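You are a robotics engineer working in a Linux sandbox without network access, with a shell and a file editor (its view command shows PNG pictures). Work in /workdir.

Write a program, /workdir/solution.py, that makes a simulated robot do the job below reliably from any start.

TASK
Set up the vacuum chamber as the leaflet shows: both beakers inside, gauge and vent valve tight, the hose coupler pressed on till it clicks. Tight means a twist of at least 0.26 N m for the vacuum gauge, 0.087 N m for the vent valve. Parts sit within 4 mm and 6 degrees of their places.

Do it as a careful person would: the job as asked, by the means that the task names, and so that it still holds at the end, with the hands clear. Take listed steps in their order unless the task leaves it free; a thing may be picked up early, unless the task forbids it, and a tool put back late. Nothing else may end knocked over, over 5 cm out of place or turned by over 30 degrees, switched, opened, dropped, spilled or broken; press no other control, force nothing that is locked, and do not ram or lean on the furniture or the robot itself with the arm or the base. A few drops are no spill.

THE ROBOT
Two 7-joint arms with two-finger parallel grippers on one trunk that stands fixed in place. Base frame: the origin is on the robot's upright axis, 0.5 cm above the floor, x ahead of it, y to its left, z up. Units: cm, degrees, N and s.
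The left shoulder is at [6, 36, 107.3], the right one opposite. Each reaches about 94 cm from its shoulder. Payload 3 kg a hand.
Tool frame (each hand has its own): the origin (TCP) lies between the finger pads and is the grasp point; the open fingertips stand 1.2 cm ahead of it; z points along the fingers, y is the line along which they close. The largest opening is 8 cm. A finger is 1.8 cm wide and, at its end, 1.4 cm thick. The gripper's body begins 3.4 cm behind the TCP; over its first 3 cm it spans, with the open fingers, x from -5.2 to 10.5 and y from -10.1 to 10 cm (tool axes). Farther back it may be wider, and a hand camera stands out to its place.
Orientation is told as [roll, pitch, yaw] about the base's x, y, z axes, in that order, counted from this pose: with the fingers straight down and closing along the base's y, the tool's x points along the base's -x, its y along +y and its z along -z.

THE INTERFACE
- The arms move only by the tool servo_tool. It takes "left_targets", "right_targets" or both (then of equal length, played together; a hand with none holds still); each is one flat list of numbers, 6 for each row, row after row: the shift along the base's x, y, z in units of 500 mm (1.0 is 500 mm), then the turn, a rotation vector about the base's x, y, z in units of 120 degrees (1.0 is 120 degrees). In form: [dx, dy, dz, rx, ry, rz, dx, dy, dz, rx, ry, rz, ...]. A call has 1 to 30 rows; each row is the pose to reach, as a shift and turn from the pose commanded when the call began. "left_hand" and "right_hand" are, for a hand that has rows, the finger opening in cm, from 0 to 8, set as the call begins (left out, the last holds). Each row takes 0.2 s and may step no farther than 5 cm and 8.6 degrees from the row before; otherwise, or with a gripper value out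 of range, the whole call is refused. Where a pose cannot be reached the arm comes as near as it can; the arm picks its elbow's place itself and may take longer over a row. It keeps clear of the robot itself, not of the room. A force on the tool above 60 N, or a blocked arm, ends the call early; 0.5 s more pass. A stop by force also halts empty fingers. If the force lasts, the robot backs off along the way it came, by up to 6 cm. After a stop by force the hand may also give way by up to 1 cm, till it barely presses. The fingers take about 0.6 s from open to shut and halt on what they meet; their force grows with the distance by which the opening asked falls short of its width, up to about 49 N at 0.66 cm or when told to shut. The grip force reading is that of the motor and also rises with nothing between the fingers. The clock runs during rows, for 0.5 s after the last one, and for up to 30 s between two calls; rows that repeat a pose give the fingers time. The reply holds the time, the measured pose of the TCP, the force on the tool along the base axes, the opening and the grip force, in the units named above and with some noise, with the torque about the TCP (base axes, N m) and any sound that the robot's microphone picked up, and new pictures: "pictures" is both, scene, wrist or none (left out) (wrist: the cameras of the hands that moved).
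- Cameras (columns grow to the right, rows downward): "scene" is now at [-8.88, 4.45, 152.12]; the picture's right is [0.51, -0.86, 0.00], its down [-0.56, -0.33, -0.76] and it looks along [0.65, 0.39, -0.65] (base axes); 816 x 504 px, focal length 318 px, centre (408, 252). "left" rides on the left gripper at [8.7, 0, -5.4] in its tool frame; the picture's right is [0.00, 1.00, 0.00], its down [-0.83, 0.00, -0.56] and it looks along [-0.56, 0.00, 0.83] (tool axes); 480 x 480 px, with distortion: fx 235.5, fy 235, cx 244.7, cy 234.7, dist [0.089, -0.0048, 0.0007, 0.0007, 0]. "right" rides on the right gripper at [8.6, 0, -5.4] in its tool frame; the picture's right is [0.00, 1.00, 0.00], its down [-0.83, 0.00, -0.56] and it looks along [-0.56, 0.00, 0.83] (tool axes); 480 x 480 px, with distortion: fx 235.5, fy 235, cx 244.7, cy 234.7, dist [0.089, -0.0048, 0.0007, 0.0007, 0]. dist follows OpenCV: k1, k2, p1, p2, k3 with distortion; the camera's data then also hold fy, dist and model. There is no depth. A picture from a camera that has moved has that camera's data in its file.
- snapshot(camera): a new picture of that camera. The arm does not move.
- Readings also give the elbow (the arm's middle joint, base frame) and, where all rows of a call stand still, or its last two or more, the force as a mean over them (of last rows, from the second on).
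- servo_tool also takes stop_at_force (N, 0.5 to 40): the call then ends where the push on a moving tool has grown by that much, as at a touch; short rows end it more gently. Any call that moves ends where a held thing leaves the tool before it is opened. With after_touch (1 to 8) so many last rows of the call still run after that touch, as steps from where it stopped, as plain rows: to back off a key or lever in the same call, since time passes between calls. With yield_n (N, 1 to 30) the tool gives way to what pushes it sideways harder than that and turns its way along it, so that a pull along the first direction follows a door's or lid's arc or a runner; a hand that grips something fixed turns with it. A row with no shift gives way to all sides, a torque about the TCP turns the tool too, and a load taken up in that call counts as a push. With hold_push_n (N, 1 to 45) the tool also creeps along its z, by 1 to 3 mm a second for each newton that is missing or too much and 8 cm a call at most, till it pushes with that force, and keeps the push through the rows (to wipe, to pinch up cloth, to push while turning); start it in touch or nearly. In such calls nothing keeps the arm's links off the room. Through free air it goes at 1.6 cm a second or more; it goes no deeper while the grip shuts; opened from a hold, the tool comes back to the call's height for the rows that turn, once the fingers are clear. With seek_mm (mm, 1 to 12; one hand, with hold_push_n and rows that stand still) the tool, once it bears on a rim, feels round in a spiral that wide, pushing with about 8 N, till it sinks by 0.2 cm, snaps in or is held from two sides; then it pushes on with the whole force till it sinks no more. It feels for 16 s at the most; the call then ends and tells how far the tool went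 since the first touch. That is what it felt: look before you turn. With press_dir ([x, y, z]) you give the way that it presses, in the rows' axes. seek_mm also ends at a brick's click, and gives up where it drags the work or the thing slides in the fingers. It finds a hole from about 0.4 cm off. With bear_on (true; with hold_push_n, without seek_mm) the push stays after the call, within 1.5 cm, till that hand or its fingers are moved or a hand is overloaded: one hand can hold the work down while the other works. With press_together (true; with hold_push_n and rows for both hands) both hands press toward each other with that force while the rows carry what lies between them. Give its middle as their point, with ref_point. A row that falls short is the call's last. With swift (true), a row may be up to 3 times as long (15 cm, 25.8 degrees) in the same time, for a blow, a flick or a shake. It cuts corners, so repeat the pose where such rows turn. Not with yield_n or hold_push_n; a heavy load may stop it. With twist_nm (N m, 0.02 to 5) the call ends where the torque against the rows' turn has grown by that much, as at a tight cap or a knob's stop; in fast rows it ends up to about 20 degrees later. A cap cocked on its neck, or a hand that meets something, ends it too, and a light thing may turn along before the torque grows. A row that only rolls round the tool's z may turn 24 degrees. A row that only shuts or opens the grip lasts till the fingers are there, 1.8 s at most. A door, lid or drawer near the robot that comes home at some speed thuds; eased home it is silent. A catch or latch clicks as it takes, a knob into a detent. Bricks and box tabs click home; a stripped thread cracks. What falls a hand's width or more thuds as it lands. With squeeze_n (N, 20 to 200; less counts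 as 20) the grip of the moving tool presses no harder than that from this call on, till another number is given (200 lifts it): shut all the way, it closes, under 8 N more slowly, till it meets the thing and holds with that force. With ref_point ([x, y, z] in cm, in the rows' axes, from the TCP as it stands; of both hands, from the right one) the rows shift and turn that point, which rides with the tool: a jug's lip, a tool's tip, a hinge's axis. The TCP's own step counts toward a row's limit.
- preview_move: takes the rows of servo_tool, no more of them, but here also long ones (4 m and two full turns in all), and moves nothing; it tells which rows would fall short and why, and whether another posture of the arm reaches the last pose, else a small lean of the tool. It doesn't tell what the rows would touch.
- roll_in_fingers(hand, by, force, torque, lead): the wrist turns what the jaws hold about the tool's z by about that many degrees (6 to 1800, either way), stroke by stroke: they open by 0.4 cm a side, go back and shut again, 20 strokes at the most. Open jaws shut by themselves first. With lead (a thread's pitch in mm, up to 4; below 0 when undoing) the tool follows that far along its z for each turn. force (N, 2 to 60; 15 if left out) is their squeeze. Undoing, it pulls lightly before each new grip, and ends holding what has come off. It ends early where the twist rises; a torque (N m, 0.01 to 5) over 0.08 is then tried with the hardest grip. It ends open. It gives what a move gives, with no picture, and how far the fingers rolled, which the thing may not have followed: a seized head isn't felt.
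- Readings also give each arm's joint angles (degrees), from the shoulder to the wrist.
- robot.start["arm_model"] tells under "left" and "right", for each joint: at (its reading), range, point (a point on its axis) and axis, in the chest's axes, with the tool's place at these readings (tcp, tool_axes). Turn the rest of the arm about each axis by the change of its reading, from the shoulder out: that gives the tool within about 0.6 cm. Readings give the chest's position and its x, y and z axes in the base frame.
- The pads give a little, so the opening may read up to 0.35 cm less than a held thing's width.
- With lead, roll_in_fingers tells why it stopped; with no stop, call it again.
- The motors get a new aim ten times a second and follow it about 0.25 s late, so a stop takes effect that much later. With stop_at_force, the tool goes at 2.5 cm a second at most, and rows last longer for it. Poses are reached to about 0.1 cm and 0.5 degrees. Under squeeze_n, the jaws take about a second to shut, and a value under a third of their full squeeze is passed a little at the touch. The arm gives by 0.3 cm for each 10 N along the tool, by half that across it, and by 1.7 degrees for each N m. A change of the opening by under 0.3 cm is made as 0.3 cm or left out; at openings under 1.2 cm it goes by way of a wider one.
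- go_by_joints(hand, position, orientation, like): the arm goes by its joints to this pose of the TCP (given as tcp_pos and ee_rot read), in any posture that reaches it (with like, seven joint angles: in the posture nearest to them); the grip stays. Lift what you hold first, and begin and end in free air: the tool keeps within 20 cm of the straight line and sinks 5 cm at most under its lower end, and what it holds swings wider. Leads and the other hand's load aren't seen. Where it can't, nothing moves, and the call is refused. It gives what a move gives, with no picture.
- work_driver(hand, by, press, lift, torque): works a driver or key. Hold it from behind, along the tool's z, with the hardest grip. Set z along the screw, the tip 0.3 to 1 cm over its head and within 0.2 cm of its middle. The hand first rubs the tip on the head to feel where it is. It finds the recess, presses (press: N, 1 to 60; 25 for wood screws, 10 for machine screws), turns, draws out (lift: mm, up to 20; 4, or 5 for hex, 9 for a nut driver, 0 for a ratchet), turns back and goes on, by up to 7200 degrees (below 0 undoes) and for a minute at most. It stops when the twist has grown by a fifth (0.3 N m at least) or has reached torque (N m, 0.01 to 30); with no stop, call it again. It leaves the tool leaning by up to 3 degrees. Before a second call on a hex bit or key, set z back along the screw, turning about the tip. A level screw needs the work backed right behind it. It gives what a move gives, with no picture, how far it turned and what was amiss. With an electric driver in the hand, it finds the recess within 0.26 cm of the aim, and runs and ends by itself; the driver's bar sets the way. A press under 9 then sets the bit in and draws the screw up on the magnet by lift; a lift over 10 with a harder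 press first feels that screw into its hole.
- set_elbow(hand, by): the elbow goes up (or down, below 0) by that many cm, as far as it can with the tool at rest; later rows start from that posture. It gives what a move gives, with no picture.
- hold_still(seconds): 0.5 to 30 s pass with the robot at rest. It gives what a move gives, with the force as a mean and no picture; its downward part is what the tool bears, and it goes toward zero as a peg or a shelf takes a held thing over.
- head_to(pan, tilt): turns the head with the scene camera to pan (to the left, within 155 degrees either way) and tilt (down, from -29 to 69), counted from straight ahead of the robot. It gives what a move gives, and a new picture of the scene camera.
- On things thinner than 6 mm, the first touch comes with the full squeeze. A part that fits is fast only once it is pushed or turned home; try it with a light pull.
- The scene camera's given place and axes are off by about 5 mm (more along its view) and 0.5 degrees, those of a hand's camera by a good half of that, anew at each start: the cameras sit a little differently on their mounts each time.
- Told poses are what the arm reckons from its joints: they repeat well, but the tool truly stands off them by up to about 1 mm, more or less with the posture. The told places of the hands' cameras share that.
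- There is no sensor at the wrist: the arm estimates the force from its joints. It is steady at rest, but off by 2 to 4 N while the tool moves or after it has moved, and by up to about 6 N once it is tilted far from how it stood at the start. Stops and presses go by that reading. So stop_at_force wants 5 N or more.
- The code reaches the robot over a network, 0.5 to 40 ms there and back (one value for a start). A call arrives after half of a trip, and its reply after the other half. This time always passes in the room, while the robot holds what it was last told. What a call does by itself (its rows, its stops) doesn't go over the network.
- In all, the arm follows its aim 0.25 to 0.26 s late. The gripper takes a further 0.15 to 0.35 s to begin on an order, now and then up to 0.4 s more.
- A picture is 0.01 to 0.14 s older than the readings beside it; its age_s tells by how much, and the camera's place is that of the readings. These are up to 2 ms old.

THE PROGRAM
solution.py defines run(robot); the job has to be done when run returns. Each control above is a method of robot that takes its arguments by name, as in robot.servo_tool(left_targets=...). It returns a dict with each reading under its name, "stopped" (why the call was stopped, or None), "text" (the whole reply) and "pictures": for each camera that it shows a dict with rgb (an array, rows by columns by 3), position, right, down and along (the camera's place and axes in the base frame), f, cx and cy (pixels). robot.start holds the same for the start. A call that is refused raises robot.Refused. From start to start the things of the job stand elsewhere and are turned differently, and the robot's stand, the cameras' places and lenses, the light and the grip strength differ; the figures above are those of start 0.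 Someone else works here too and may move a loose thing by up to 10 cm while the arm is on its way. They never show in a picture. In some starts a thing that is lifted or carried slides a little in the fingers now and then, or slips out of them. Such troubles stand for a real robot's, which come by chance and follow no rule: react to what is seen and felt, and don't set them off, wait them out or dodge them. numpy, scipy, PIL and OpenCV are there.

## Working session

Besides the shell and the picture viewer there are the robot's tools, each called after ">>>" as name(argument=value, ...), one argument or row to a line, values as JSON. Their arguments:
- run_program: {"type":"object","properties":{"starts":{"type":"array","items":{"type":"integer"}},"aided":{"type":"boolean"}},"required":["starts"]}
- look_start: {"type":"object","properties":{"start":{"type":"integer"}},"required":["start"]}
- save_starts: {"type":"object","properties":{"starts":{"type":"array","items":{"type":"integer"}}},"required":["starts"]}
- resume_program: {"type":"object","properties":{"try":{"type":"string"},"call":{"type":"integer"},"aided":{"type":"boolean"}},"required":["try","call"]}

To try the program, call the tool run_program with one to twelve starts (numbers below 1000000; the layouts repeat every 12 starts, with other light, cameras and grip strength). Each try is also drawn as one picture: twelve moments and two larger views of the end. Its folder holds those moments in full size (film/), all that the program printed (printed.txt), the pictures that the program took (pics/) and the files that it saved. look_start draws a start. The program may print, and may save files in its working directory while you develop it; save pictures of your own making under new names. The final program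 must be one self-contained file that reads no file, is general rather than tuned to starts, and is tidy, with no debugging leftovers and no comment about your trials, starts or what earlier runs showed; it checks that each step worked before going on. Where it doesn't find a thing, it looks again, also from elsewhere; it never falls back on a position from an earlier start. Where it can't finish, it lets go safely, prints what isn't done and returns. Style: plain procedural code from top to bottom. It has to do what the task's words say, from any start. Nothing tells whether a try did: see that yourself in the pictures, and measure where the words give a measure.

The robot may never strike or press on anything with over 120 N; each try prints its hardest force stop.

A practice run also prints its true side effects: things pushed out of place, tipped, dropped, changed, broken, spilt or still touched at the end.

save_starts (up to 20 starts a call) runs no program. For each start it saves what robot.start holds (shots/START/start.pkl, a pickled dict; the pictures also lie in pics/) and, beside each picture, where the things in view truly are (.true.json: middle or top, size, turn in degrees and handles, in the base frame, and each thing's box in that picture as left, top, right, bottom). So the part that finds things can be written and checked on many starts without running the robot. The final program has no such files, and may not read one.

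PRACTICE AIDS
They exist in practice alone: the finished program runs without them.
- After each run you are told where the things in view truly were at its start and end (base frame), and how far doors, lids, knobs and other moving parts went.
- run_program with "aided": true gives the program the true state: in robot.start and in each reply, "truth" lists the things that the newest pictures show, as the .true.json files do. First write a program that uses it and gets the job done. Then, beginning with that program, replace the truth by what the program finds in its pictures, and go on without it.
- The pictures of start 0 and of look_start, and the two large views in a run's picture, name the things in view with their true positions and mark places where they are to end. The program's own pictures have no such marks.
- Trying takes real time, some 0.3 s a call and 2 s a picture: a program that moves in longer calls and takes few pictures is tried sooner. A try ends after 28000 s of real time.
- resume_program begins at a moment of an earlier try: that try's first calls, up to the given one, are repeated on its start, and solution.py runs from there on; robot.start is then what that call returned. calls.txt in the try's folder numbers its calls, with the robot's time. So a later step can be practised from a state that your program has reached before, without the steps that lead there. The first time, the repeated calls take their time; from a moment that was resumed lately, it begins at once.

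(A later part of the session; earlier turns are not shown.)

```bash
def seat_goals(name):
    """The lid's bar goes in line with the beakers, its nipple to the right; the coupler's barb keeps toward the pump."""
    parts, kind = world['parts'], world['parts'][name]['kind']
    if kind == 'carrier':
        spins = [(-90, 0), (90, 0)]
    elif kind == 'lid':
        spins = [(wrap(bearing(parts['first beaker']['p'] - parts['second beaker']['p']) + 90, 180) - 90, 0)]
    elif kind == 'coupler':
        spins = [(world['barb'] + turn, abs(turn + 20) / 60) for turn in range(-75, 31, 15)]
    else:
        spins = [(spin, 0) for spin in ALL_ROUND]
    return [(seat, rot(spin * Z), cost) for seat in free_seats(name) for spin, cost in spins]


def seated(name):
    part = world['parts'][name]
    fitting = part['kind'] in ('gauge', 'valve')
    errors = [(apart(part['p'], seat), part['p'][2] - seat[2]) for seat in free_seats(name)]
    sideways, above = min(errors)
    return (sideways < (0.6 if part['kind'] == 'beaker' else 0.35) and -0.8 < above < 0.35
            and angle_between(part['R'][:, 2], Z) < (10 if fitting else 5 if part['kind'] in ('beaker', 'coupler') else 2))


def slide_pot():
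    """Slides the pot to where the arms reach it better, if there is such a place."""
    parts, riders = world['parts'], list(world['installed'])
    if not pot_goals():
        return True
    views = locate('pot', nearer_hand(parts['pot']['p']))
    check_neighbours('pot', views)
    plan = first_in_reach(transfers('pot', pot_goals()))
    if not plan:
        return True
    take(plan, views)
    start = parts['pot']['p']
    try:
        if shift(plan['hand'], plan['goal'][0] - start + 0.1 * Z, step=0.5, stop_at_force=30):
            raise Setback('the pot met something')
    finally:
        parts['pot']['p'], parts['pot']['R'] = at_height(parts['pot']['p'], start[2]), LEVEL
        for name in riders:
            parts[name]['p'] = parts[name]['p'] + parts['pot']['p'] - start
    let_go(plan['hand'])
    views = locate('pot', plan['hand'])
    for name in riders:
        refit(name, views)
    return True


def press_home(hand):
    """Pushes the coupler straight down, ever harder, till it clicks."""
    free = reading(hand, 'ft_force') * (1, 1, 0)
    for _ in range(24):
        force = reading(hand, 'ft_force')
        if force[2] > 50:
            break
        shift(hand, 0.008 * (force - free) * (1, 1, 0) - (0.4 if force[2] < 35 else 0.15) * Z, step=0.15)
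        if any(sound in world['reply']['text'] for sound in ('snap', 'click')):
            world['clicked'] = True
            break
    move(hand, *measured(hand), step=0.4)


def place_part(name):
    """One round of bringing a part to its place. Tells whether it is there."""
    parts, kind = world['parts'], world['parts'][name]['kind']
    base, _, tolerance, feel = SEATS[kind]
    likely = transfers(name, seat_goals(name)) or picks(parts[name], HANDS)
    views = locate(name, likely[0]['hand'] if likely else nearer_hand(parts[name]['p']), ANY_POSE if parts[name].get('set') else ON_SUPPORT)
    if seated(name) and (kind != 'coupler' or world['clicked']):
        return True
    check_neighbours(name, views)
    plan = first_in_reach(transfers(name, seat_goals(name)))
    if not plan:
        put_aside(name, views)
        return False
    take(plan, views)
    hand = plan['hand']
    if not lower(hand, *carry(plan, base), tolerance, feel):
        raise Setback(f'the {name} did not go into its place')
    if kind == 'coupler':
        press_home(hand)
    let_go(hand)
    parts[name]['set'] = True
    views = locate(name, hand, ANY_POSE)
    if kind not in ('gasket', 'lid'):
        refit(base, views)
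    return seated(name) and (kind != 'coupler' or world['clicked'])


def twist_tight(hand, torque):
    """Turns on in small steps. Tells whether the twist rises to `torque`, as it does at the seat."""
    p, R = world['aim'][hand]
    move(hand, p - 0.5 * Z, step=0.3)
    for turn in np.arange(1, 9) * 1.5:
        move(hand, p - 0.5 * Z, rot(-turn * Z) @ R)
        twist = reading(hand, 'ft_torque')[2]
        if twist > torque or (turn > 4 and twist < 0.2):
            break
    move(hand, p, measured(hand)[1], step=0.3)
    return twist > torque


def screw_in(name, torque):
    """Screws the fitting that stands in its port tight, stroke by stroke. Tells whether it is."""
    parts = world['parts']
    hand = nearer_hand(parts[name]['p'])
    views = locate(name, hand, ANY_POSE)
    refit('lid', views)
    if not seated(name):
        return False
    part, lid = parts[name], parts['lid']
    height, width = UPRIGHT_GRIPS[name][0][:2]
    p = at_height(free_seats(name)[0], part['p'][2] + height * world['scale'])
    centre = middle_yaw(hand, p)
    if name == 'gauge':
        flats, sweep, opening = bearing(part['R'][:, 0]), 180, 6.4
    else:
        flats, sweep, opening = bearing(lid['R'][:, 0]) + 50, 100, width + 0.8
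    turned = 0.0
    while turned < 5 * 360:
        start = centre + 50 + wrap(flats - centre - 50, 180)
        if turned == 0:
            travel(hand, p + 4 * Z, tool_axes(start), opening)
            if move(hand, p, step=0.4, stop_at_force=10):
                raise Setback(f'the fingers met something beside the {name}')
        else:
            move(hand, p, tool_axes(start))
        stay(hand, 8, opening=0, squeeze_n=200)
        if abs(reading(hand, 'finger_gap') - width * world['scale']) > 0.5:
            raise Setback(f'the fingers did not close on the {name}')
        p = at_height((p + measured(hand)[0]) / 2, p[2])
        move(hand, p - 0.3 * Z, step=0.3)
        yaw, tight = start, False
        while yaw > start - sweep + 2 and not tight:
            stopped = move(hand, p - 0.3 * Z, tool_axes(max(start - sweep, yaw - 85)), turn=3, twist_nm=0.35)
            tight = (stopped or reading(hand, 'ft_torque')[2] > 0.3) and twist_tight(hand, torque)
            yaw = centre + wrap(bearing(-measured(hand)[1][:, 0]) - centre)
        turned += start - yaw
        p = p - (start - yaw) / 360 * 0.11 * Z
        move(hand, p, measured(hand)[1], step=0.3)
        stay(hand, 5, opening=opening)
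        if name == 'gauge':
            flats = yaw
        if tight:
            break
    shift(hand, 4 * Z, step=1.0)
    part['p'], part['R'] = at_height(p, p[2] - height * world['scale']), rot((bearing(part['R'][:, 0]) - turned) * Z)
    views = locate(name, hand, ANY_POSE)
    refit('lid', views)
    return tight and seated(name)


def fit_fitting(name, torque):
    return (seated(name) or place_part(name)) and screw_in(name, torque)


JOB = (('carrier', None), ('first beaker', None), ('second beaker', None), ('gasket', None), ('lid', None),
       ('gauge', 0.6), ('valve', 0.4), ('coupler', None))


def run(robot):
    world.update(robot=robot, reply=robot.start, parts={}, installed=[], load=None, hand='left', clicked=False,
                 table=74.0, scale=1.0, mount={hand: np.zeros(6) for hand in HANDS}, hose=np.array([[90.0, 0, 88]]))
    world['aim'] = {hand: measured(hand) for hand in HANDS}
    try:
        explore()
        world['barb'] = bearing(world['parts']['coupler']['R'][:, 0])
        for name, torque in JOB:
            if name == 'gasket' or (name in ('carrier', 'first beaker', 'second beaker')
                                    and apart(world['parts']['pot']['p'], SHOULDER['left']) > 76):
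                attempts(slide_pot)
            if torque:
                attempts(fit_fitting, name, torque)
            else:
                attempts(place_part, name)
            world['installed'].append(name)
        print('The chamber is set up.')
    except (Unfinished, Setback) as trouble:
        print(f'Stopped: {trouble}. Not done:', ', '.join(name for name, _ in JOB if name not in world['installed']))
        recover()
    for hand in HANDS:
        park(hand)
EOF
cat > sol/z_debug.py <<'EOF'


# ======== development only
import pickle, traceback, sys, time as _time
np.set_printoptions(precision=2, suppress=True, linewidth=200)
_D = dict(views=[], calls=0, truth={}, depth=0, snaps=[])
_NAMES={'vacuum pot':'pot','cup carrier':'carrier','silicone beaker':'beaker','rim gasket':'gasket','chamber lid':'lid','vacuum gauge':'gauge','vent valve':'valve','hose coupler':'coupler','fittings holder':'holder'}
_CEN={'pot':5.25,'carrier':4.5,'beaker':4,'gasket':.8,'lid':3,'gauge':3.65,'valve':2.4,'coupler':2,'holder':1.8}
_LOG=[]
def _log(*a): _LOG.append('%4d %5.0f '%(_D['calls'],world['reply']['time'])+' '*_D['depth']+' '.join(str(x) for x in a))
def _err(name):
    part=world['parts'][name]; c=part['p']+part['R']@(_CEN[part['kind']]*Z+(.6*Y if part['kind']=='coupler' else 0))
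    ts=_D['truth'].get(part['kind'])
    s='%s c%s y%d t%.1f m%d'%(name,c,bearing(part['R'][:,0]),angle_between(part['R'][:,2],Z),100*part.get('match',0))
    if ts:
        t=min(ts,key=lambda t:length(t['centre']-c)); s+=' | err %s y%s t%s'%(c-t['centre'],t['yaw'],t['tilt'])
    return s
class _Robot:
    def __init__(s,r): s.r=r; s.start=r.start; s.Refused=r.Refused
    def __getattr__(s,n):
        def f(**k):
            r=getattr(s.r,n)(**k); _D['calls']+=1
            new={}
            for t in r.get('truth') or []:
                if t['name'] in _NAMES: new.setdefault(_NAMES[t['name']],[]).append(t)
            _D['truth'].update(new)
            if n=='preview_move':
                if 'fall short' in r['text']: _log('PREVIEW',r['text'][:130])
            else:
                h='left' if 'left_targets' in k else 'right'
                extra=[l[:110] for l in r['text'].split('\n') if l.startswith('heard') or 'out of reach' in l]
                if r['stopped'] or extra: _log('!',(r['stopped'] or '')[:70],extra or '',r[h+'_tcp_pos'],'F',r[h+'_ft_force'],'Tz',r[h+'_ft_torque'][2])
            return r
        return f
def _wrap(n,after=None,before=None):
    g=globals(); f=g[n]
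    def w(*a,**k):
        if before: _log(n,before(*a,**k))
        _D['depth']+=1
        try: r=f(*a,**k)
        except (Setback,Unfinished) as e:
            _log(n,'RAISED',e); raise
        finally: _D['depth']-=1
        if after: _log(n,'->',after(r,*a,**k))
        return r
    g[n]=w
def _plan(p):
    if not p: return None
    f=lambda q:'%s yaw %d lean %d'%(q[0],swing_and_yaw(p['hand'],*q)[1],angle_between(q[1][:,2],-Z))
    return '%s %s w%.1f o%.1f %s => %s cost %.1f/%.1f'%(p['hand'],p['name'],p['width'],p['opening'],f(p['grasp']),f(p['release']),p['cost'],p['total'])
def _keep(v,hand):
    d={k:x for k,x in v.items() if k not in('image','free','rgb')}; d['png']=cv2.imencode('.png',v['rgb'])[1]; d['call']=_D['calls']; d['truth']=world['reply'].get('truth')
    d['world']=pickle.dumps({k:x for k,x in world.items() if k not in('robot','reply')}); _D['views'].append(d); v['index']=len(_D['views'])-1
    return v
_picture=picture
def picture(hand): return _keep(_picture(hand),hand)
_wrap('explore',lambda r:'T %.2f scale %.3f '%(world['table'],world['scale'])+''.join('\n      '+_err(n) for n in world['parts']))
_wrap('first_in_reach',lambda r,plans:'%s of %d'%(_plan(r),len(plans)))
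_wrap('refit',lambda r,n,views,*a:'%s v%s %s'%(r,[v.get('index') for v in views],_err(n)))
_wrap('search',lambda r,n,*a:'%s %s'%(r,_err(n)))
_wrap('measure_load',lambda r,v:'v%s hold %s %s '%(v['index'],world['load'][1][0],rotvec(world['load'][1][1]))+_err(world['load'][0]))
_wrap('take',lambda r,p,v:'gap %s hold %s %s'%(reading(p['hand'],'finger_gap'),world['load'][1][0],rotvec(world['load'][1][1])))
_wrap('lower',lambda r,h,p,*a:'%s off %s F %s '%(r,world['parts'][world['load'][0]]['p']-p,reading(h,'ft_force'))+_err(world['load'][0]))
_wrap('twist_tight',lambda r,h,t:r)
_wrap('seated',lambda r,n:'%s %s'%(r,[world['parts'][n]['p']-s for s in free_seats(n)]))
_wrap('press_home',lambda r,h:world['clicked'])
for _n in ('place_part','screw_in','slide_pot','put_aside'): _wrap(_n,lambda r,*a,**k:r,lambda *a,**k:a[0] if a else '')
_wrap('recover',None,lambda:world['load'] and world['load'][0])
_run=run
def run(robot):
    t0=_time.process_time()
    try: _run(_Robot(robot))
    except Exception: _LOG.append(traceback.format_exc()); print(traceback.format_exc()[-600:])
    open('log.txt','w').write('\n'.join(_LOG)+'\n'); pickle.dump(_D['views'],open('views.pkl','wb'))
    print('cpu %.0f s, %d pictures'%(_time.process_time()-t0,len(_D['views'])))
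EOF
cat > build.sh <<'EOF'
#!/bin/sh
cd /workdir/dev/sol
cat a_head.py b_shapes.py c_vision.py d_arms.py e_plan.py f_steps.py > ../lib.py
if [ "$1" = final ]; then cp ../lib.py /workdir/solution.py; else cat ../lib.py z_debug.py > /workdir/solution.py; fi
python3 -c "import ast;ast.parse(open('/workdir/solution.py').read())"
EOF
chmod +x build.sh; ./build.sh; wc -l lib.py
cat > t7.py <<'EOF'
import t1,pickle,time
from t1 import *
exec(open('lib.py').read()); t1.world=world; 
for n in ('make_view','finger_grey'): setattr(t1,n,globals()[n])
W={}; ims=[]
for s in STARTS:
    views,tr=t1.load(s)
    world.update(installed=[],load=None,table=74.0,hose=np.array([[90.,0,88]]))
    globals()['survey']=lambda *a:list(views)
    t0=time.time(); explore(); W[s]={k:v for k,v in world.items()}
    print(s,'%.0f'%(time.time()-t0),[int(100*p['match']) for p in world['parts'].values()],len(world['edge']),world['hose'][[0,12,24,47]].ravel())
    pl=map_places(TABLE_AREA,world['table']+2); im=colour_map(views,pl,COLOURS['white']); im=cv2.cvtColor((255*im).astype(np.uint8),cv2.COLOR_GRAY2BGR)
    px=lambda P:np.round((P[:,:2]-TABLE_AREA[0])/CELL).astype(np.int32)[:,::-1]
    cv2.polylines(im,[px(world['edge'])],True,(0,255,0)); cv2.polylines(im,[px(world['hose'])],False,(0,0,255))
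    for q in px(obstacles('coupler')): cv2.circle(im,tuple(int(x) for x in q),0,(255,128,0))
    ims.append(im[::-1,::-1])
pickle.dump(W,open('worlds.pkl','wb'))
cv2.imwrite('../pics/m.png',np.vstack([np.hstack(ims[i:i+3]) for i in range(0,12,3)]))
EOF
python3 t7.py
```

```text
1406 lib.py
24 17 [86, 92, 81, 85, 89, 85, 85, 81, 70, 76] 22 [ 74.54 -17.69  78.66  80.31 -16.19  77.42  85.87 -14.04  75.02  93.87  -6.06  73.95]
25 16 [89, 86, 77, 96, 91, 85, 82, 87, 89, 74] 17 [ 78.72 -34.14  78.6   84.69 -34.7   76.95  90.5  -36.01  74.65 100.97 -32.62  73.88]
26 16 [91, 89, 84, 89, 89, 93, 88, 86, 74, 57] 13 [ 80.24 -35.81  79.56  86.02 -34.23  78.01  91.85 -33.14  75.91 100.76 -26.98  74.84]
27 17 [87, 93, 85, 89, 93, 91, 91, 89, 72, 79] 20 [ 76.79 -38.05  78.38  82.61 -36.65  77.53  88.57 -36.69  75.13  98.07 -31.09  73.66]
28 16 [93, 88, 81, 88, 89, 89, 87, 86, 59, 75] 19 [ 70.87 -38.98  79.44  76.62 -37.64  78.59  82.53 -36.85  76.59  92.76 -31.78  74.71]
29 17 [83, 91, 83, 92, 85, 87, 85, 78, 60, 63] 17 [ 68.1  -42.01  79.27  74.03 -42.86  78.02  79.82 -44.32  75.63  90.48 -42.6   74.75]
30 13 [84, 92, 82, 85, 90, 92, 94, 87, 66, 71] 14 [ 69.69 -42.69  79.14  75.64 -43.24  77.9   81.31 -45.08  75.5   92.11 -43.23  74.42]
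43 13 [86, 89, 81, 87, 86, 83, 80, 76, 64, 64] 16 [ 73.94 -39.88  79.41  79.86 -39.35  78.16  85.78 -38.75  75.76  95.21 -33.21  74.69]
32 12 [94, 91, 86, 94, 90, 84, 70, 83, 76, 77] 19 [ 72.96 -27.34  78.4   78.81 -26.38  77.15  84.54 -24.81  74.75  93.5  -18.24  73.68]
33 14 [90, 92, 84, 82, 90, 88, 77, 89, 64, 61] 16 [ 61.75 -48.05  78.16  67.73 -48.15  76.91  73.67 -47.91  74.51  84.44 -44.9   73.51]
34 17 [81, 92, 85, 93, 93, 82, 92, 88, 83, 71] 19 [ 73.36 -16.04  79.51  78.96 -14.1   78.27  84.55 -12.24  75.87  92.51  -4.24  74.8 ]
35 15 [90, 93, 86, 84, 87, 86, 70, 84, 67, 79] 15 [ 70.48 -36.63  79.83  76.45 -36.13  78.83  82.41 -36.53  76.43  92.7  -32.66  75.16]
```

View /workdir/pics/m.png

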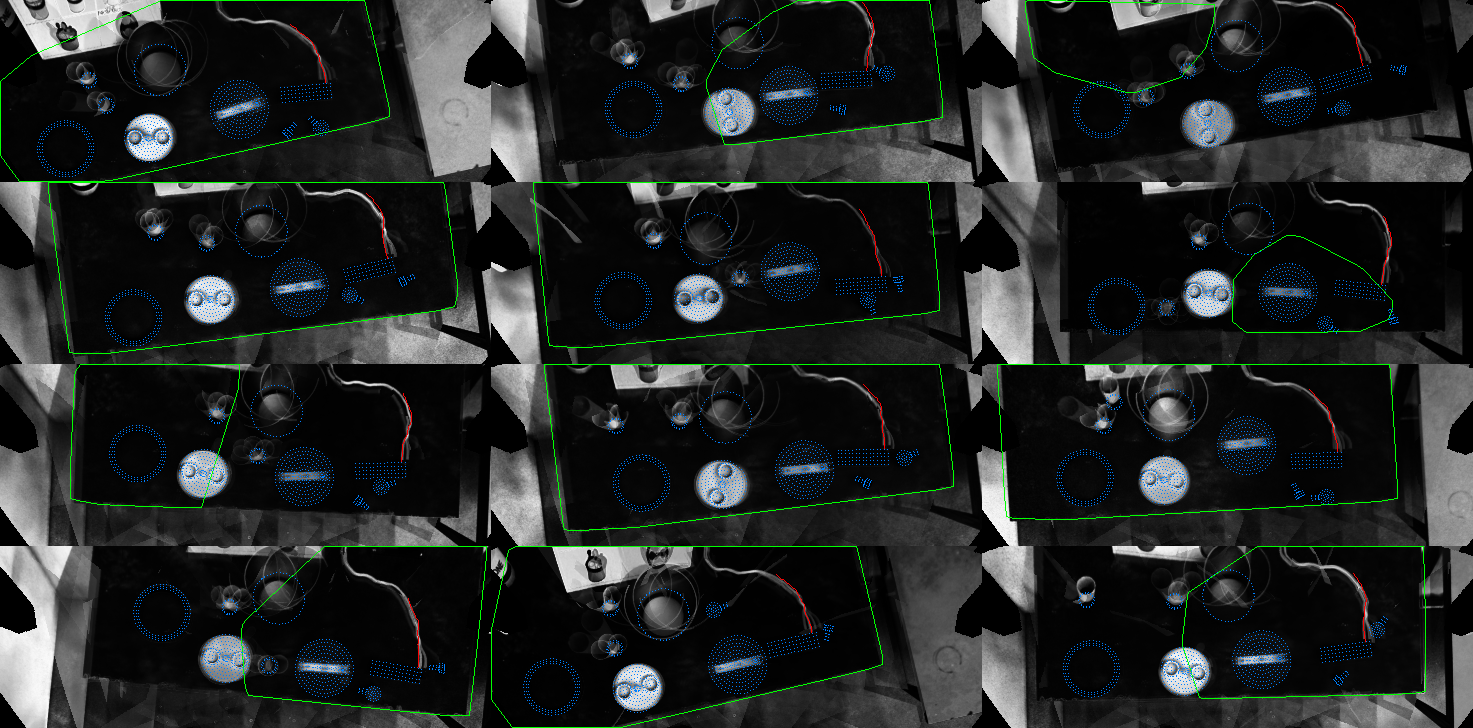

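```bash
cd /workdir/dev; wc -l sol/*.py; cat sol/a_head.py sol/b_shapes.py
```

```text
   85 sol/a_head.py
  228 sol/b_shapes.py
  268 sol/c_vision.py
  144 sol/d_arms.py
  195 sol/e_plan.py
  486 sol/f_steps.py
   75 sol/z_debug.py
 1481 total
"""Sets up the vacuum chamber in the leaflet's order: carrier, beakers, gasket, lid, gauge, valve, coupler.

Parts are found in the hand cameras' pictures by their colours and measured by fitting their outlines.
Lengths are in cm, angles in degrees; a pose is a position p and a rotation matrix R in the base frame.
"""
import cv2
import numpy as np
from scipy.spatial import cKDTree
from scipy.spatial.transform import Rotation

X, Y, Z = np.eye(3)
LEVEL = np.eye(3)
HANDS = ('left', 'right')
SIDE = {'left': 1, 'right': -1}

# What is known of the robot and the room; run() fills it.
world = {}


class Setback(Exception):
    """An attempt went wrong; the step can be tried again."""


class Unfinished(Exception):
    """A step of the job could not be done."""


# ---------------------------------------------------------------- geometry

def rot(vector):
    return Rotation.from_rotvec(vector, degrees=True).as_matrix()


def rotvec(R):
    return Rotation.from_matrix(R).as_rotvec(degrees=True)


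def length(vectors):
    return np.linalg.norm(vectors, axis=-1)


def unit(vector):
    return vector / max(length(vector), 1e-9)


def heading(angle):
    return np.array([np.cos(np.radians(angle)), np.sin(np.radians(angle)), 0.0])


def bearing(vector):
    return np.degrees(np.arctan2(vector[1], vector[0]))


def wrap(angle, period=360.0):
    return (angle + period / 2) % period - period / 2


def angle_between(a, b):
    return np.degrees(np.arccos(np.clip(unit(a) @ unit(b), -1, 1)))


def apart(a, b):
    """Distance as seen from above."""
    return length((a - b)[..., :2])


def at_height(p, z):
    return np.array([p[0], p[1], z])


def compose(a, b):
    """Pose b, given in the frame of pose a, in the frame that a is given in."""
    return a[0] + a[1] @ b[0], a[1] @ b[1]


def relative(a, b):
    """Pose b in the frame of pose a."""
    return (b[0] - a[0]) @ a[1], a[1].T @ b[1]


def circle(centre, radius, count, frame=LEVEL):
    angles = (np.arange(count) + 0.5) * 2 * np.pi / count
    return np.asarray(centre, float) + radius * np.stack([np.cos(angles), np.sin(angles)], 1) @ frame[:, :2].T


# ---------------------------------------------------------------- shapes of the parts
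# A part's frame has its origin at the foot and z along its axis. An outline is a tuple of arrays with
# a row for each edge point: place, direction of the edge, direction into the part, the colour that
# grows in that direction, and whether the eye can see the point.

LIGHT = np.array([0.58, 0.58, 0.58])
RED = np.array([0.82, -0.41, -0.41])
GREEN = np.array([-0.5, 0.8, -0.3])
BLUE = np.array([-0.6, -0.17, 0.78])
BRASS = np.array([0.7, 0.1, -0.7])
BLACK = np.array([0.2, -0.75, -0.6])
ANY = np.zeros(3)
ABOUT_Y = np.array([Z, X, Y]).T

POT_RIM, POT_FLOOR, SOCKET, SOCKET_FLOOR = 10.5, 0.5, 4.6, 0.5
GASKET_SKIRT, BAR_TOP, PORT_SPACING, NIPPLE_FOOT = 1.0, 3.8, 6.0, 4.2


def join(*outlines):
    return tuple(np.concatenate(column) for column in zip(*outlines))


def only(outline, keep):
    return outline[:4] + (outline[4] & keep,)


def line(a, b, inward, colour, count, seen=True):
    a, b = np.asarray(a, float), np.asarray(b, float)
    ones = np.ones((count, 1))
    points = a + (np.arange(count)[:, None] + 0.5) / count * (b - a)
    return points, ones * (b - a) / length(b - a), ones * inward, ones * colour, np.full(count, bool(seen))


def ring(centre, radius, colour, count, frame=LEVEL):
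    out = circle(np.zeros(3), 1, count, frame)
    return (centre + radius * out, np.cross(frame[:, 2], out), -out, np.tile(colour, (count, 1)),
            np.ones(count, bool))


def facing(outline, eye):
    """For each point of a ring, how much its outer wall is turned to the eye."""
    sight = eye - outline[0]
    return -np.sum(outline[2] * sight, 1) / length(sight)


def half(outline, eye, near):
    """The near (1) or far (-1) half of a ring."""
    return only(outline, near * facing(outline, eye) > 0.08)


def rim(centre, radius, end, colour, count, eye, frame=LEVEL):
    """The silhouette of a cylinder's upper (1) or lower (-1) end."""
    edge = ring(centre, radius, colour, count, frame)
    wall, face = facing(edge, eye), end * (eye - centre) @ frame[:, 2]
    return edge[0], edge[1], edge[2] - end * frame[:, 2], edge[3], (wall * face < 0) & (np.abs(wall) > 0.08)


def flanks(a, radius_a, b, radius_b, colour, count, eye):
    """The two straight sides of a cone's silhouette."""
    a, b = np.asarray(a, float), np.asarray(b, float)
    axis = (b - a) / length(b - a)
    height = (eye - a) @ axis
    toward = eye - a - height * axis
    cos = (radius_a + (radius_b - radius_a) * height / length(b - a)) / length(toward)
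    seen, cos, toward = abs(cos) < 0.9, np.clip(cos, -0.9, 0.9), toward / length(toward)
    outs = [cos * toward + side * np.sqrt(1 - cos ** 2) * np.cross(axis, toward) for side in (-1, 1)]
    return join(*[line(a + radius_a * out, b + radius_b * out, -out, colour, count, seen) for out in outs])


def behind(outline, eye, centre, radius, top):
    """Which points an upright pillar hides."""
    points, sight = outline[0], eye - outline[0]
    exit_at = np.clip((top - points[:, 2]) / np.maximum(sight[:, 2], 1e-6), 0, 1)
    nearest = np.sum((centre - points)[:, :2] * sight[:, :2], 1) / np.maximum(length(sight[:, :2]) ** 2, 1e-6)
    return apart(points + np.clip(nearest, 0, exit_at)[:, None] * sight, centre) < radius


def pot_outline(eye):
    return join(ring(POT_RIM * Z, 8.6, LIGHT, 48), ring(POT_RIM * Z, 8.25, -LIGHT, 48),
                flanks(Z, 8.55, 9 * Z, 8.55, ANY, 8, eye))


def carrier_outline(eye):
    plate = join(rim(0.45 * Z, 7.95, 1, LIGHT, 40, eye), rim(0 * Z, 7.95, -1, LIGHT, 40, eye),
                 *[ring(side * SOCKET * X + 1.6 * Z, radius, colour, 24)
                   for side in (-1, 1) for radius, colour in ((2.22, -LIGHT), (2.63, LIGHT))])
    return join(only(plate, ~behind(plate, eye, 0 * Z, 1.2, 9)), ring(9 * Z, 0.9, ANY, 12),
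                flanks(7.4 * Z, 0.9, 8.8 * Z, 0.9, ANY, 3, eye), flanks(3 * Z, 0.7, 6.5 * Z, 0.7, ANY, 4, eye))


def beaker_outline(eye):
    return join(rim(8 * Z, 2.6, 1, LIGHT, 28, eye), rim(0 * Z, 2.03, -1, BLUE, 20, eye),
                only(half(ring(8 * Z, 2.48, -LIGHT, 28), eye, 1), eye[2] > 9),
                flanks(0.5 * Z, 2.07, 7.5 * Z, 2.56, ANY, 10, eye),
                only(half(ring(4.45 * Z, 2.35, -BLUE, 20), eye, 1), eye[2] > 6))


def gasket_outline(eye):
    return join(rim(1.6 * Z, 9.3, 1, RED, 48, eye), rim(0 * Z, 9.3, -1, RED, 48, eye),
                half(ring(1.6 * Z, 7.8, -RED, 48), eye, 1), half(ring(Z, 7.8, -RED, 48), eye, -1))


def lid_outline(eye):
    top, nipple = BAR_TOP * Z, PORT_SPACING * X
    bar = join(*[line(top + s * 1.2 * Y - 7.5 * X, top + s * 1.2 * Y + 7.5 * X, -s * Y, LIGHT, 20) for s in (-1, 1)],
               *[line(top + s * 7.5 * X - 1.2 * Y, top + s * 7.5 * X + 1.2 * Y, -s * X, LIGHT, 5) for s in (-1, 1)],
               ring(top, 0.7, -LIGHT, 14), ring(top - nipple, 0.52, -LIGHT, 14))
    return join(only(bar, ~behind(bar, eye, nipple, 0.95, 6.1)), rim(nipple + 6 * Z, 0.44, 1, BRASS, 10, eye),
                flanks(nipple + 4.6 * Z, 0.5, nipple + 5.8 * Z, 0.5, BRASS, 4, eye),
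                rim(1.6 * Z, 9.6, 1, ANY, 24, eye), rim(0.6 * Z, 9.6, -1, ANY, 24, eye))


def holder_outline(eye):
    edges = []
    for out, reach, along, count in ((Y, 2.4, 8.2 * X, 16), (-Y, 2.4, 8.2 * X, 16), (X, 8.2, 2.4 * Y, 10), (-X, 8.2, 2.4 * Y, 10)):
        middle = reach * out + 2 * Z * (eye @ out < reach)
        edges.append(line(middle - along, middle + along, -out, BRASS, count))
    return join(*edges)


def coupler_outline(eye):
    return join(rim(4 * Z, 1.0, 1, BLUE, 20, eye), half(ring(2.05 * Z, 1.05, BLUE, 20), eye, 1),
                flanks(2.2 * Z, 1.05, 3.8 * Z, 1.05, BLUE, 5, eye), flanks(0.2 * Z, 1.05, 1.8 * Z, 1.05, ANY, 5, eye),
                flanks(3.07 * Z + 1.2 * Y, 0.42, 3.07 * Z + 2.1 * Y, 0.42, BRASS, 4, eye))


def stem_outline(thread, hexagon, eye):
    return join(rim(0 * Z, thread - 0.08, -1, BRASS, 14, eye), flanks(0.2 * Z, thread, 0.8 * Z, thread, BRASS, 3, eye),
                flanks(1.1 * Z, hexagon, 2.2 * Z, hexagon, BRASS, 4, eye))


def gauge_outline(eye):
    middle = 4.8 * Z
    case = join(*[rim(middle + s * 1.1 * Y, 2.5, s, BLACK, 36, eye, ABOUT_Y) for s in (-1, 1)],
                flanks(middle - 1.1 * Y, 2.5, middle + 1.1 * Y, 2.5, BLACK, 4, eye))
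    stem = stem_outline(0.6, 0.85, eye)
    return join(only(case, (np.abs(case[0][:, 0]) > 1.2) | (case[0][:, 2] > 4.8)), only(stem, angle_between(eye, Z) > 30))


def valve_outline(eye):
    stem = stem_outline(0.42, 0.75, eye)
    return join(rim(3.2 * Z, 1.5, -1, GREEN, 24, eye), rim(4.8 * Z, 1.38, 1, GREEN, 24, eye),
                flanks(3.4 * Z, 1.5, 4.5 * Z, 1.5, GREEN, 5, eye), only(stem, angle_between(eye, Z) > 35))


def steps(start, stop, spacing=1.2):
    return np.linspace(start, stop, int(np.ceil(abs(stop - start) / spacing)) + 1)


def drum(radius, low, high, bore=0.0, centre=0 * Z, frame=LEVEL):
    """Points on the wall and the upper end of a cylinder."""
    rings = [(radius, z) for z in steps(low, high)] + [(r, high) for r in steps(bore, radius)[:-1]]
    return np.concatenate([circle(centre + z * frame[:, 2], r, int(5.3 * r) + 4, frame) for r, z in rings])


def block(half_length, half_width, top):
    return np.array([(x, y, z) for x in steps(-half_length, half_length) for y in steps(-half_width, half_width)
                     for z in (top - 1.2, top)])


def stroke(a, b):
    return np.linspace(a, b, 16)


def lying(height, rise=0.0):
    """A rest with the part's axis along x and its y upward."""
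    return rot(-rise * Y) @ np.array([Y, Z, X]).T, height


STANDING = (LEVEL, 0.0)

# Middle and spread of each colour as log lightness, warmth and greenness against the grey of the fingers.
COLOURS = {
    'white': ((0.15, 0.04, 0.0), (0.4, 0.13, 0.06)),
    'steel': ((-0.9, 0.0, 0.0), (0.8, 0.1, 0.05)),
    'black': ((-1.1, 0.0, -0.02), (0.55, 0.1, 0.05)),
    'red': ((-0.65, 1.1, -0.3), (0.6, 0.5, 0.28)),
    'green': ((-0.85, -0.12, 0.6), (0.7, 0.4, 0.22)),
    'sky': ((-0.7, -0.64, 0.11), (0.7, 0.17, 0.11)),
    'cobalt': ((-0.6, -1.0, -0.08), (0.6, 0.3, 0.14)),
    'brass': ((-0.5, 1.0, 0.27), (0.7, 0.42, 0.14)),
    'wood': ((-0.2, 0.8, 0.08), (0.5, 0.38, 0.2)),
}

# outline: see above; body and clear: points on the opaque and the transparent surface; rests: how the part can sit
# on the table, as (R, height of its origin); paint: patches of one colour, as (points, radius around them, colour).
SHAPES = {
    'gasket': dict(outline=gasket_outline, rests=[STANDING], body=[drum(9.3, 0, 1.6, 7.8)],
                   paint=[(circle(1.5 * Z, 8.55, 60), 0.6, 'red')]),
    'carrier': dict(outline=carrier_outline, rests=[STANDING],
                    body=[drum(7.95, 0, 0.45), drum(0.9, 1, 9), *[drum(2.6, 1.6, 1.6, 2.6, s * SOCKET * X) for s in (-1, 1)]],
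                    paint=[([0.5 * Z], 7.7, 'white')], spins=range(0, 180, 20)),
    'pot': dict(outline=pot_outline, rests=[STANDING], body=[drum(8.5, 0, POT_RIM, 8.5)],
                paint=[(circle(POT_RIM * Z, 8.42, 160), 0.25, 'white'), ([POT_RIM * Z], 8.3, 'steel')]),
    'holder': dict(outline=holder_outline, rests=[STANDING], body=[block(8.2, 2.4, 2)],
                   paint=[(stroke(2 * Z - 6 * X, 2 * Z + 6 * X), 2.2, 'wood')]),
    'lid': dict(outline=lid_outline, rests=[STANDING],
                body=[block(7.5, 1.2, BAR_TOP), drum(0.6, 4, 6, 0, PORT_SPACING * X)], clear=[drum(9.6, 0, 1.6)],
                paint=[(stroke(BAR_TOP * Z - 6.4 * X, BAR_TOP * Z + 4 * X), 1.1, 'white'),
                       ([PORT_SPACING * X + 4.6 * Z], 0.6, 'brass')]),
    'beaker': dict(outline=beaker_outline, rests=[STANDING, lying(2.03, 4.1)],
                   body=[drum(2.2, 0, 3.5, 2.2), drum(2.6, 4.5, 8, 2.6)],
                   paint=[([1.2 * Z], 1.8, 'sky'), (circle(7.5 * Z, 2.3, 30), 0.4, 'white')]),
    'coupler': dict(outline=coupler_outline, rests=[(LEVEL, 2.0)],
                    body=[drum(1.05, 0, 4), drum(0.45, 1, 4, 0, 3.07 * Z, ABOUT_Y)],
                    paint=[([3.3 * Z], 0.9, 'cobalt'), ([3.07 * Z + 1.7 * Y], 0.45, 'brass')]),
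    'gauge': dict(outline=gauge_outline, rests=[lying(1.1)],
                  body=[drum(0.8, 0, 2.3), *[drum(2.5, -s * 1.1, s * 1.1, 0, 4.8 * Z, ABOUT_Y) for s in (-1, 1)]],
                  paint=[([4.8 * Z + 0.8 * Y], 2.4, 'black'), (stroke(0.5 * Z, 1.7 * Z), 0.6, 'brass')]),
    'valve': dict(outline=valve_outline, rests=[lying(1.5)], body=[drum(0.7, 0, 3), drum(1.5, 3.2, 4.8)],
                  paint=[([4 * Z], 1.1, 'green'), (stroke(0.6 * Z, 2 * Z), 0.55, 'brass')]),
}


def pose_of(part):
    return part['p'], part['R']


def body(part, see_through=True):
    shape = SHAPES[part['kind']]
    points = np.concatenate(shape['body'] + (shape.get('clear', []) if see_through else []))
    return part['p'] + world['scale'] * points @ part['R'].T


def middle(part):
    return body(part, see_through=False).mean(0)
```

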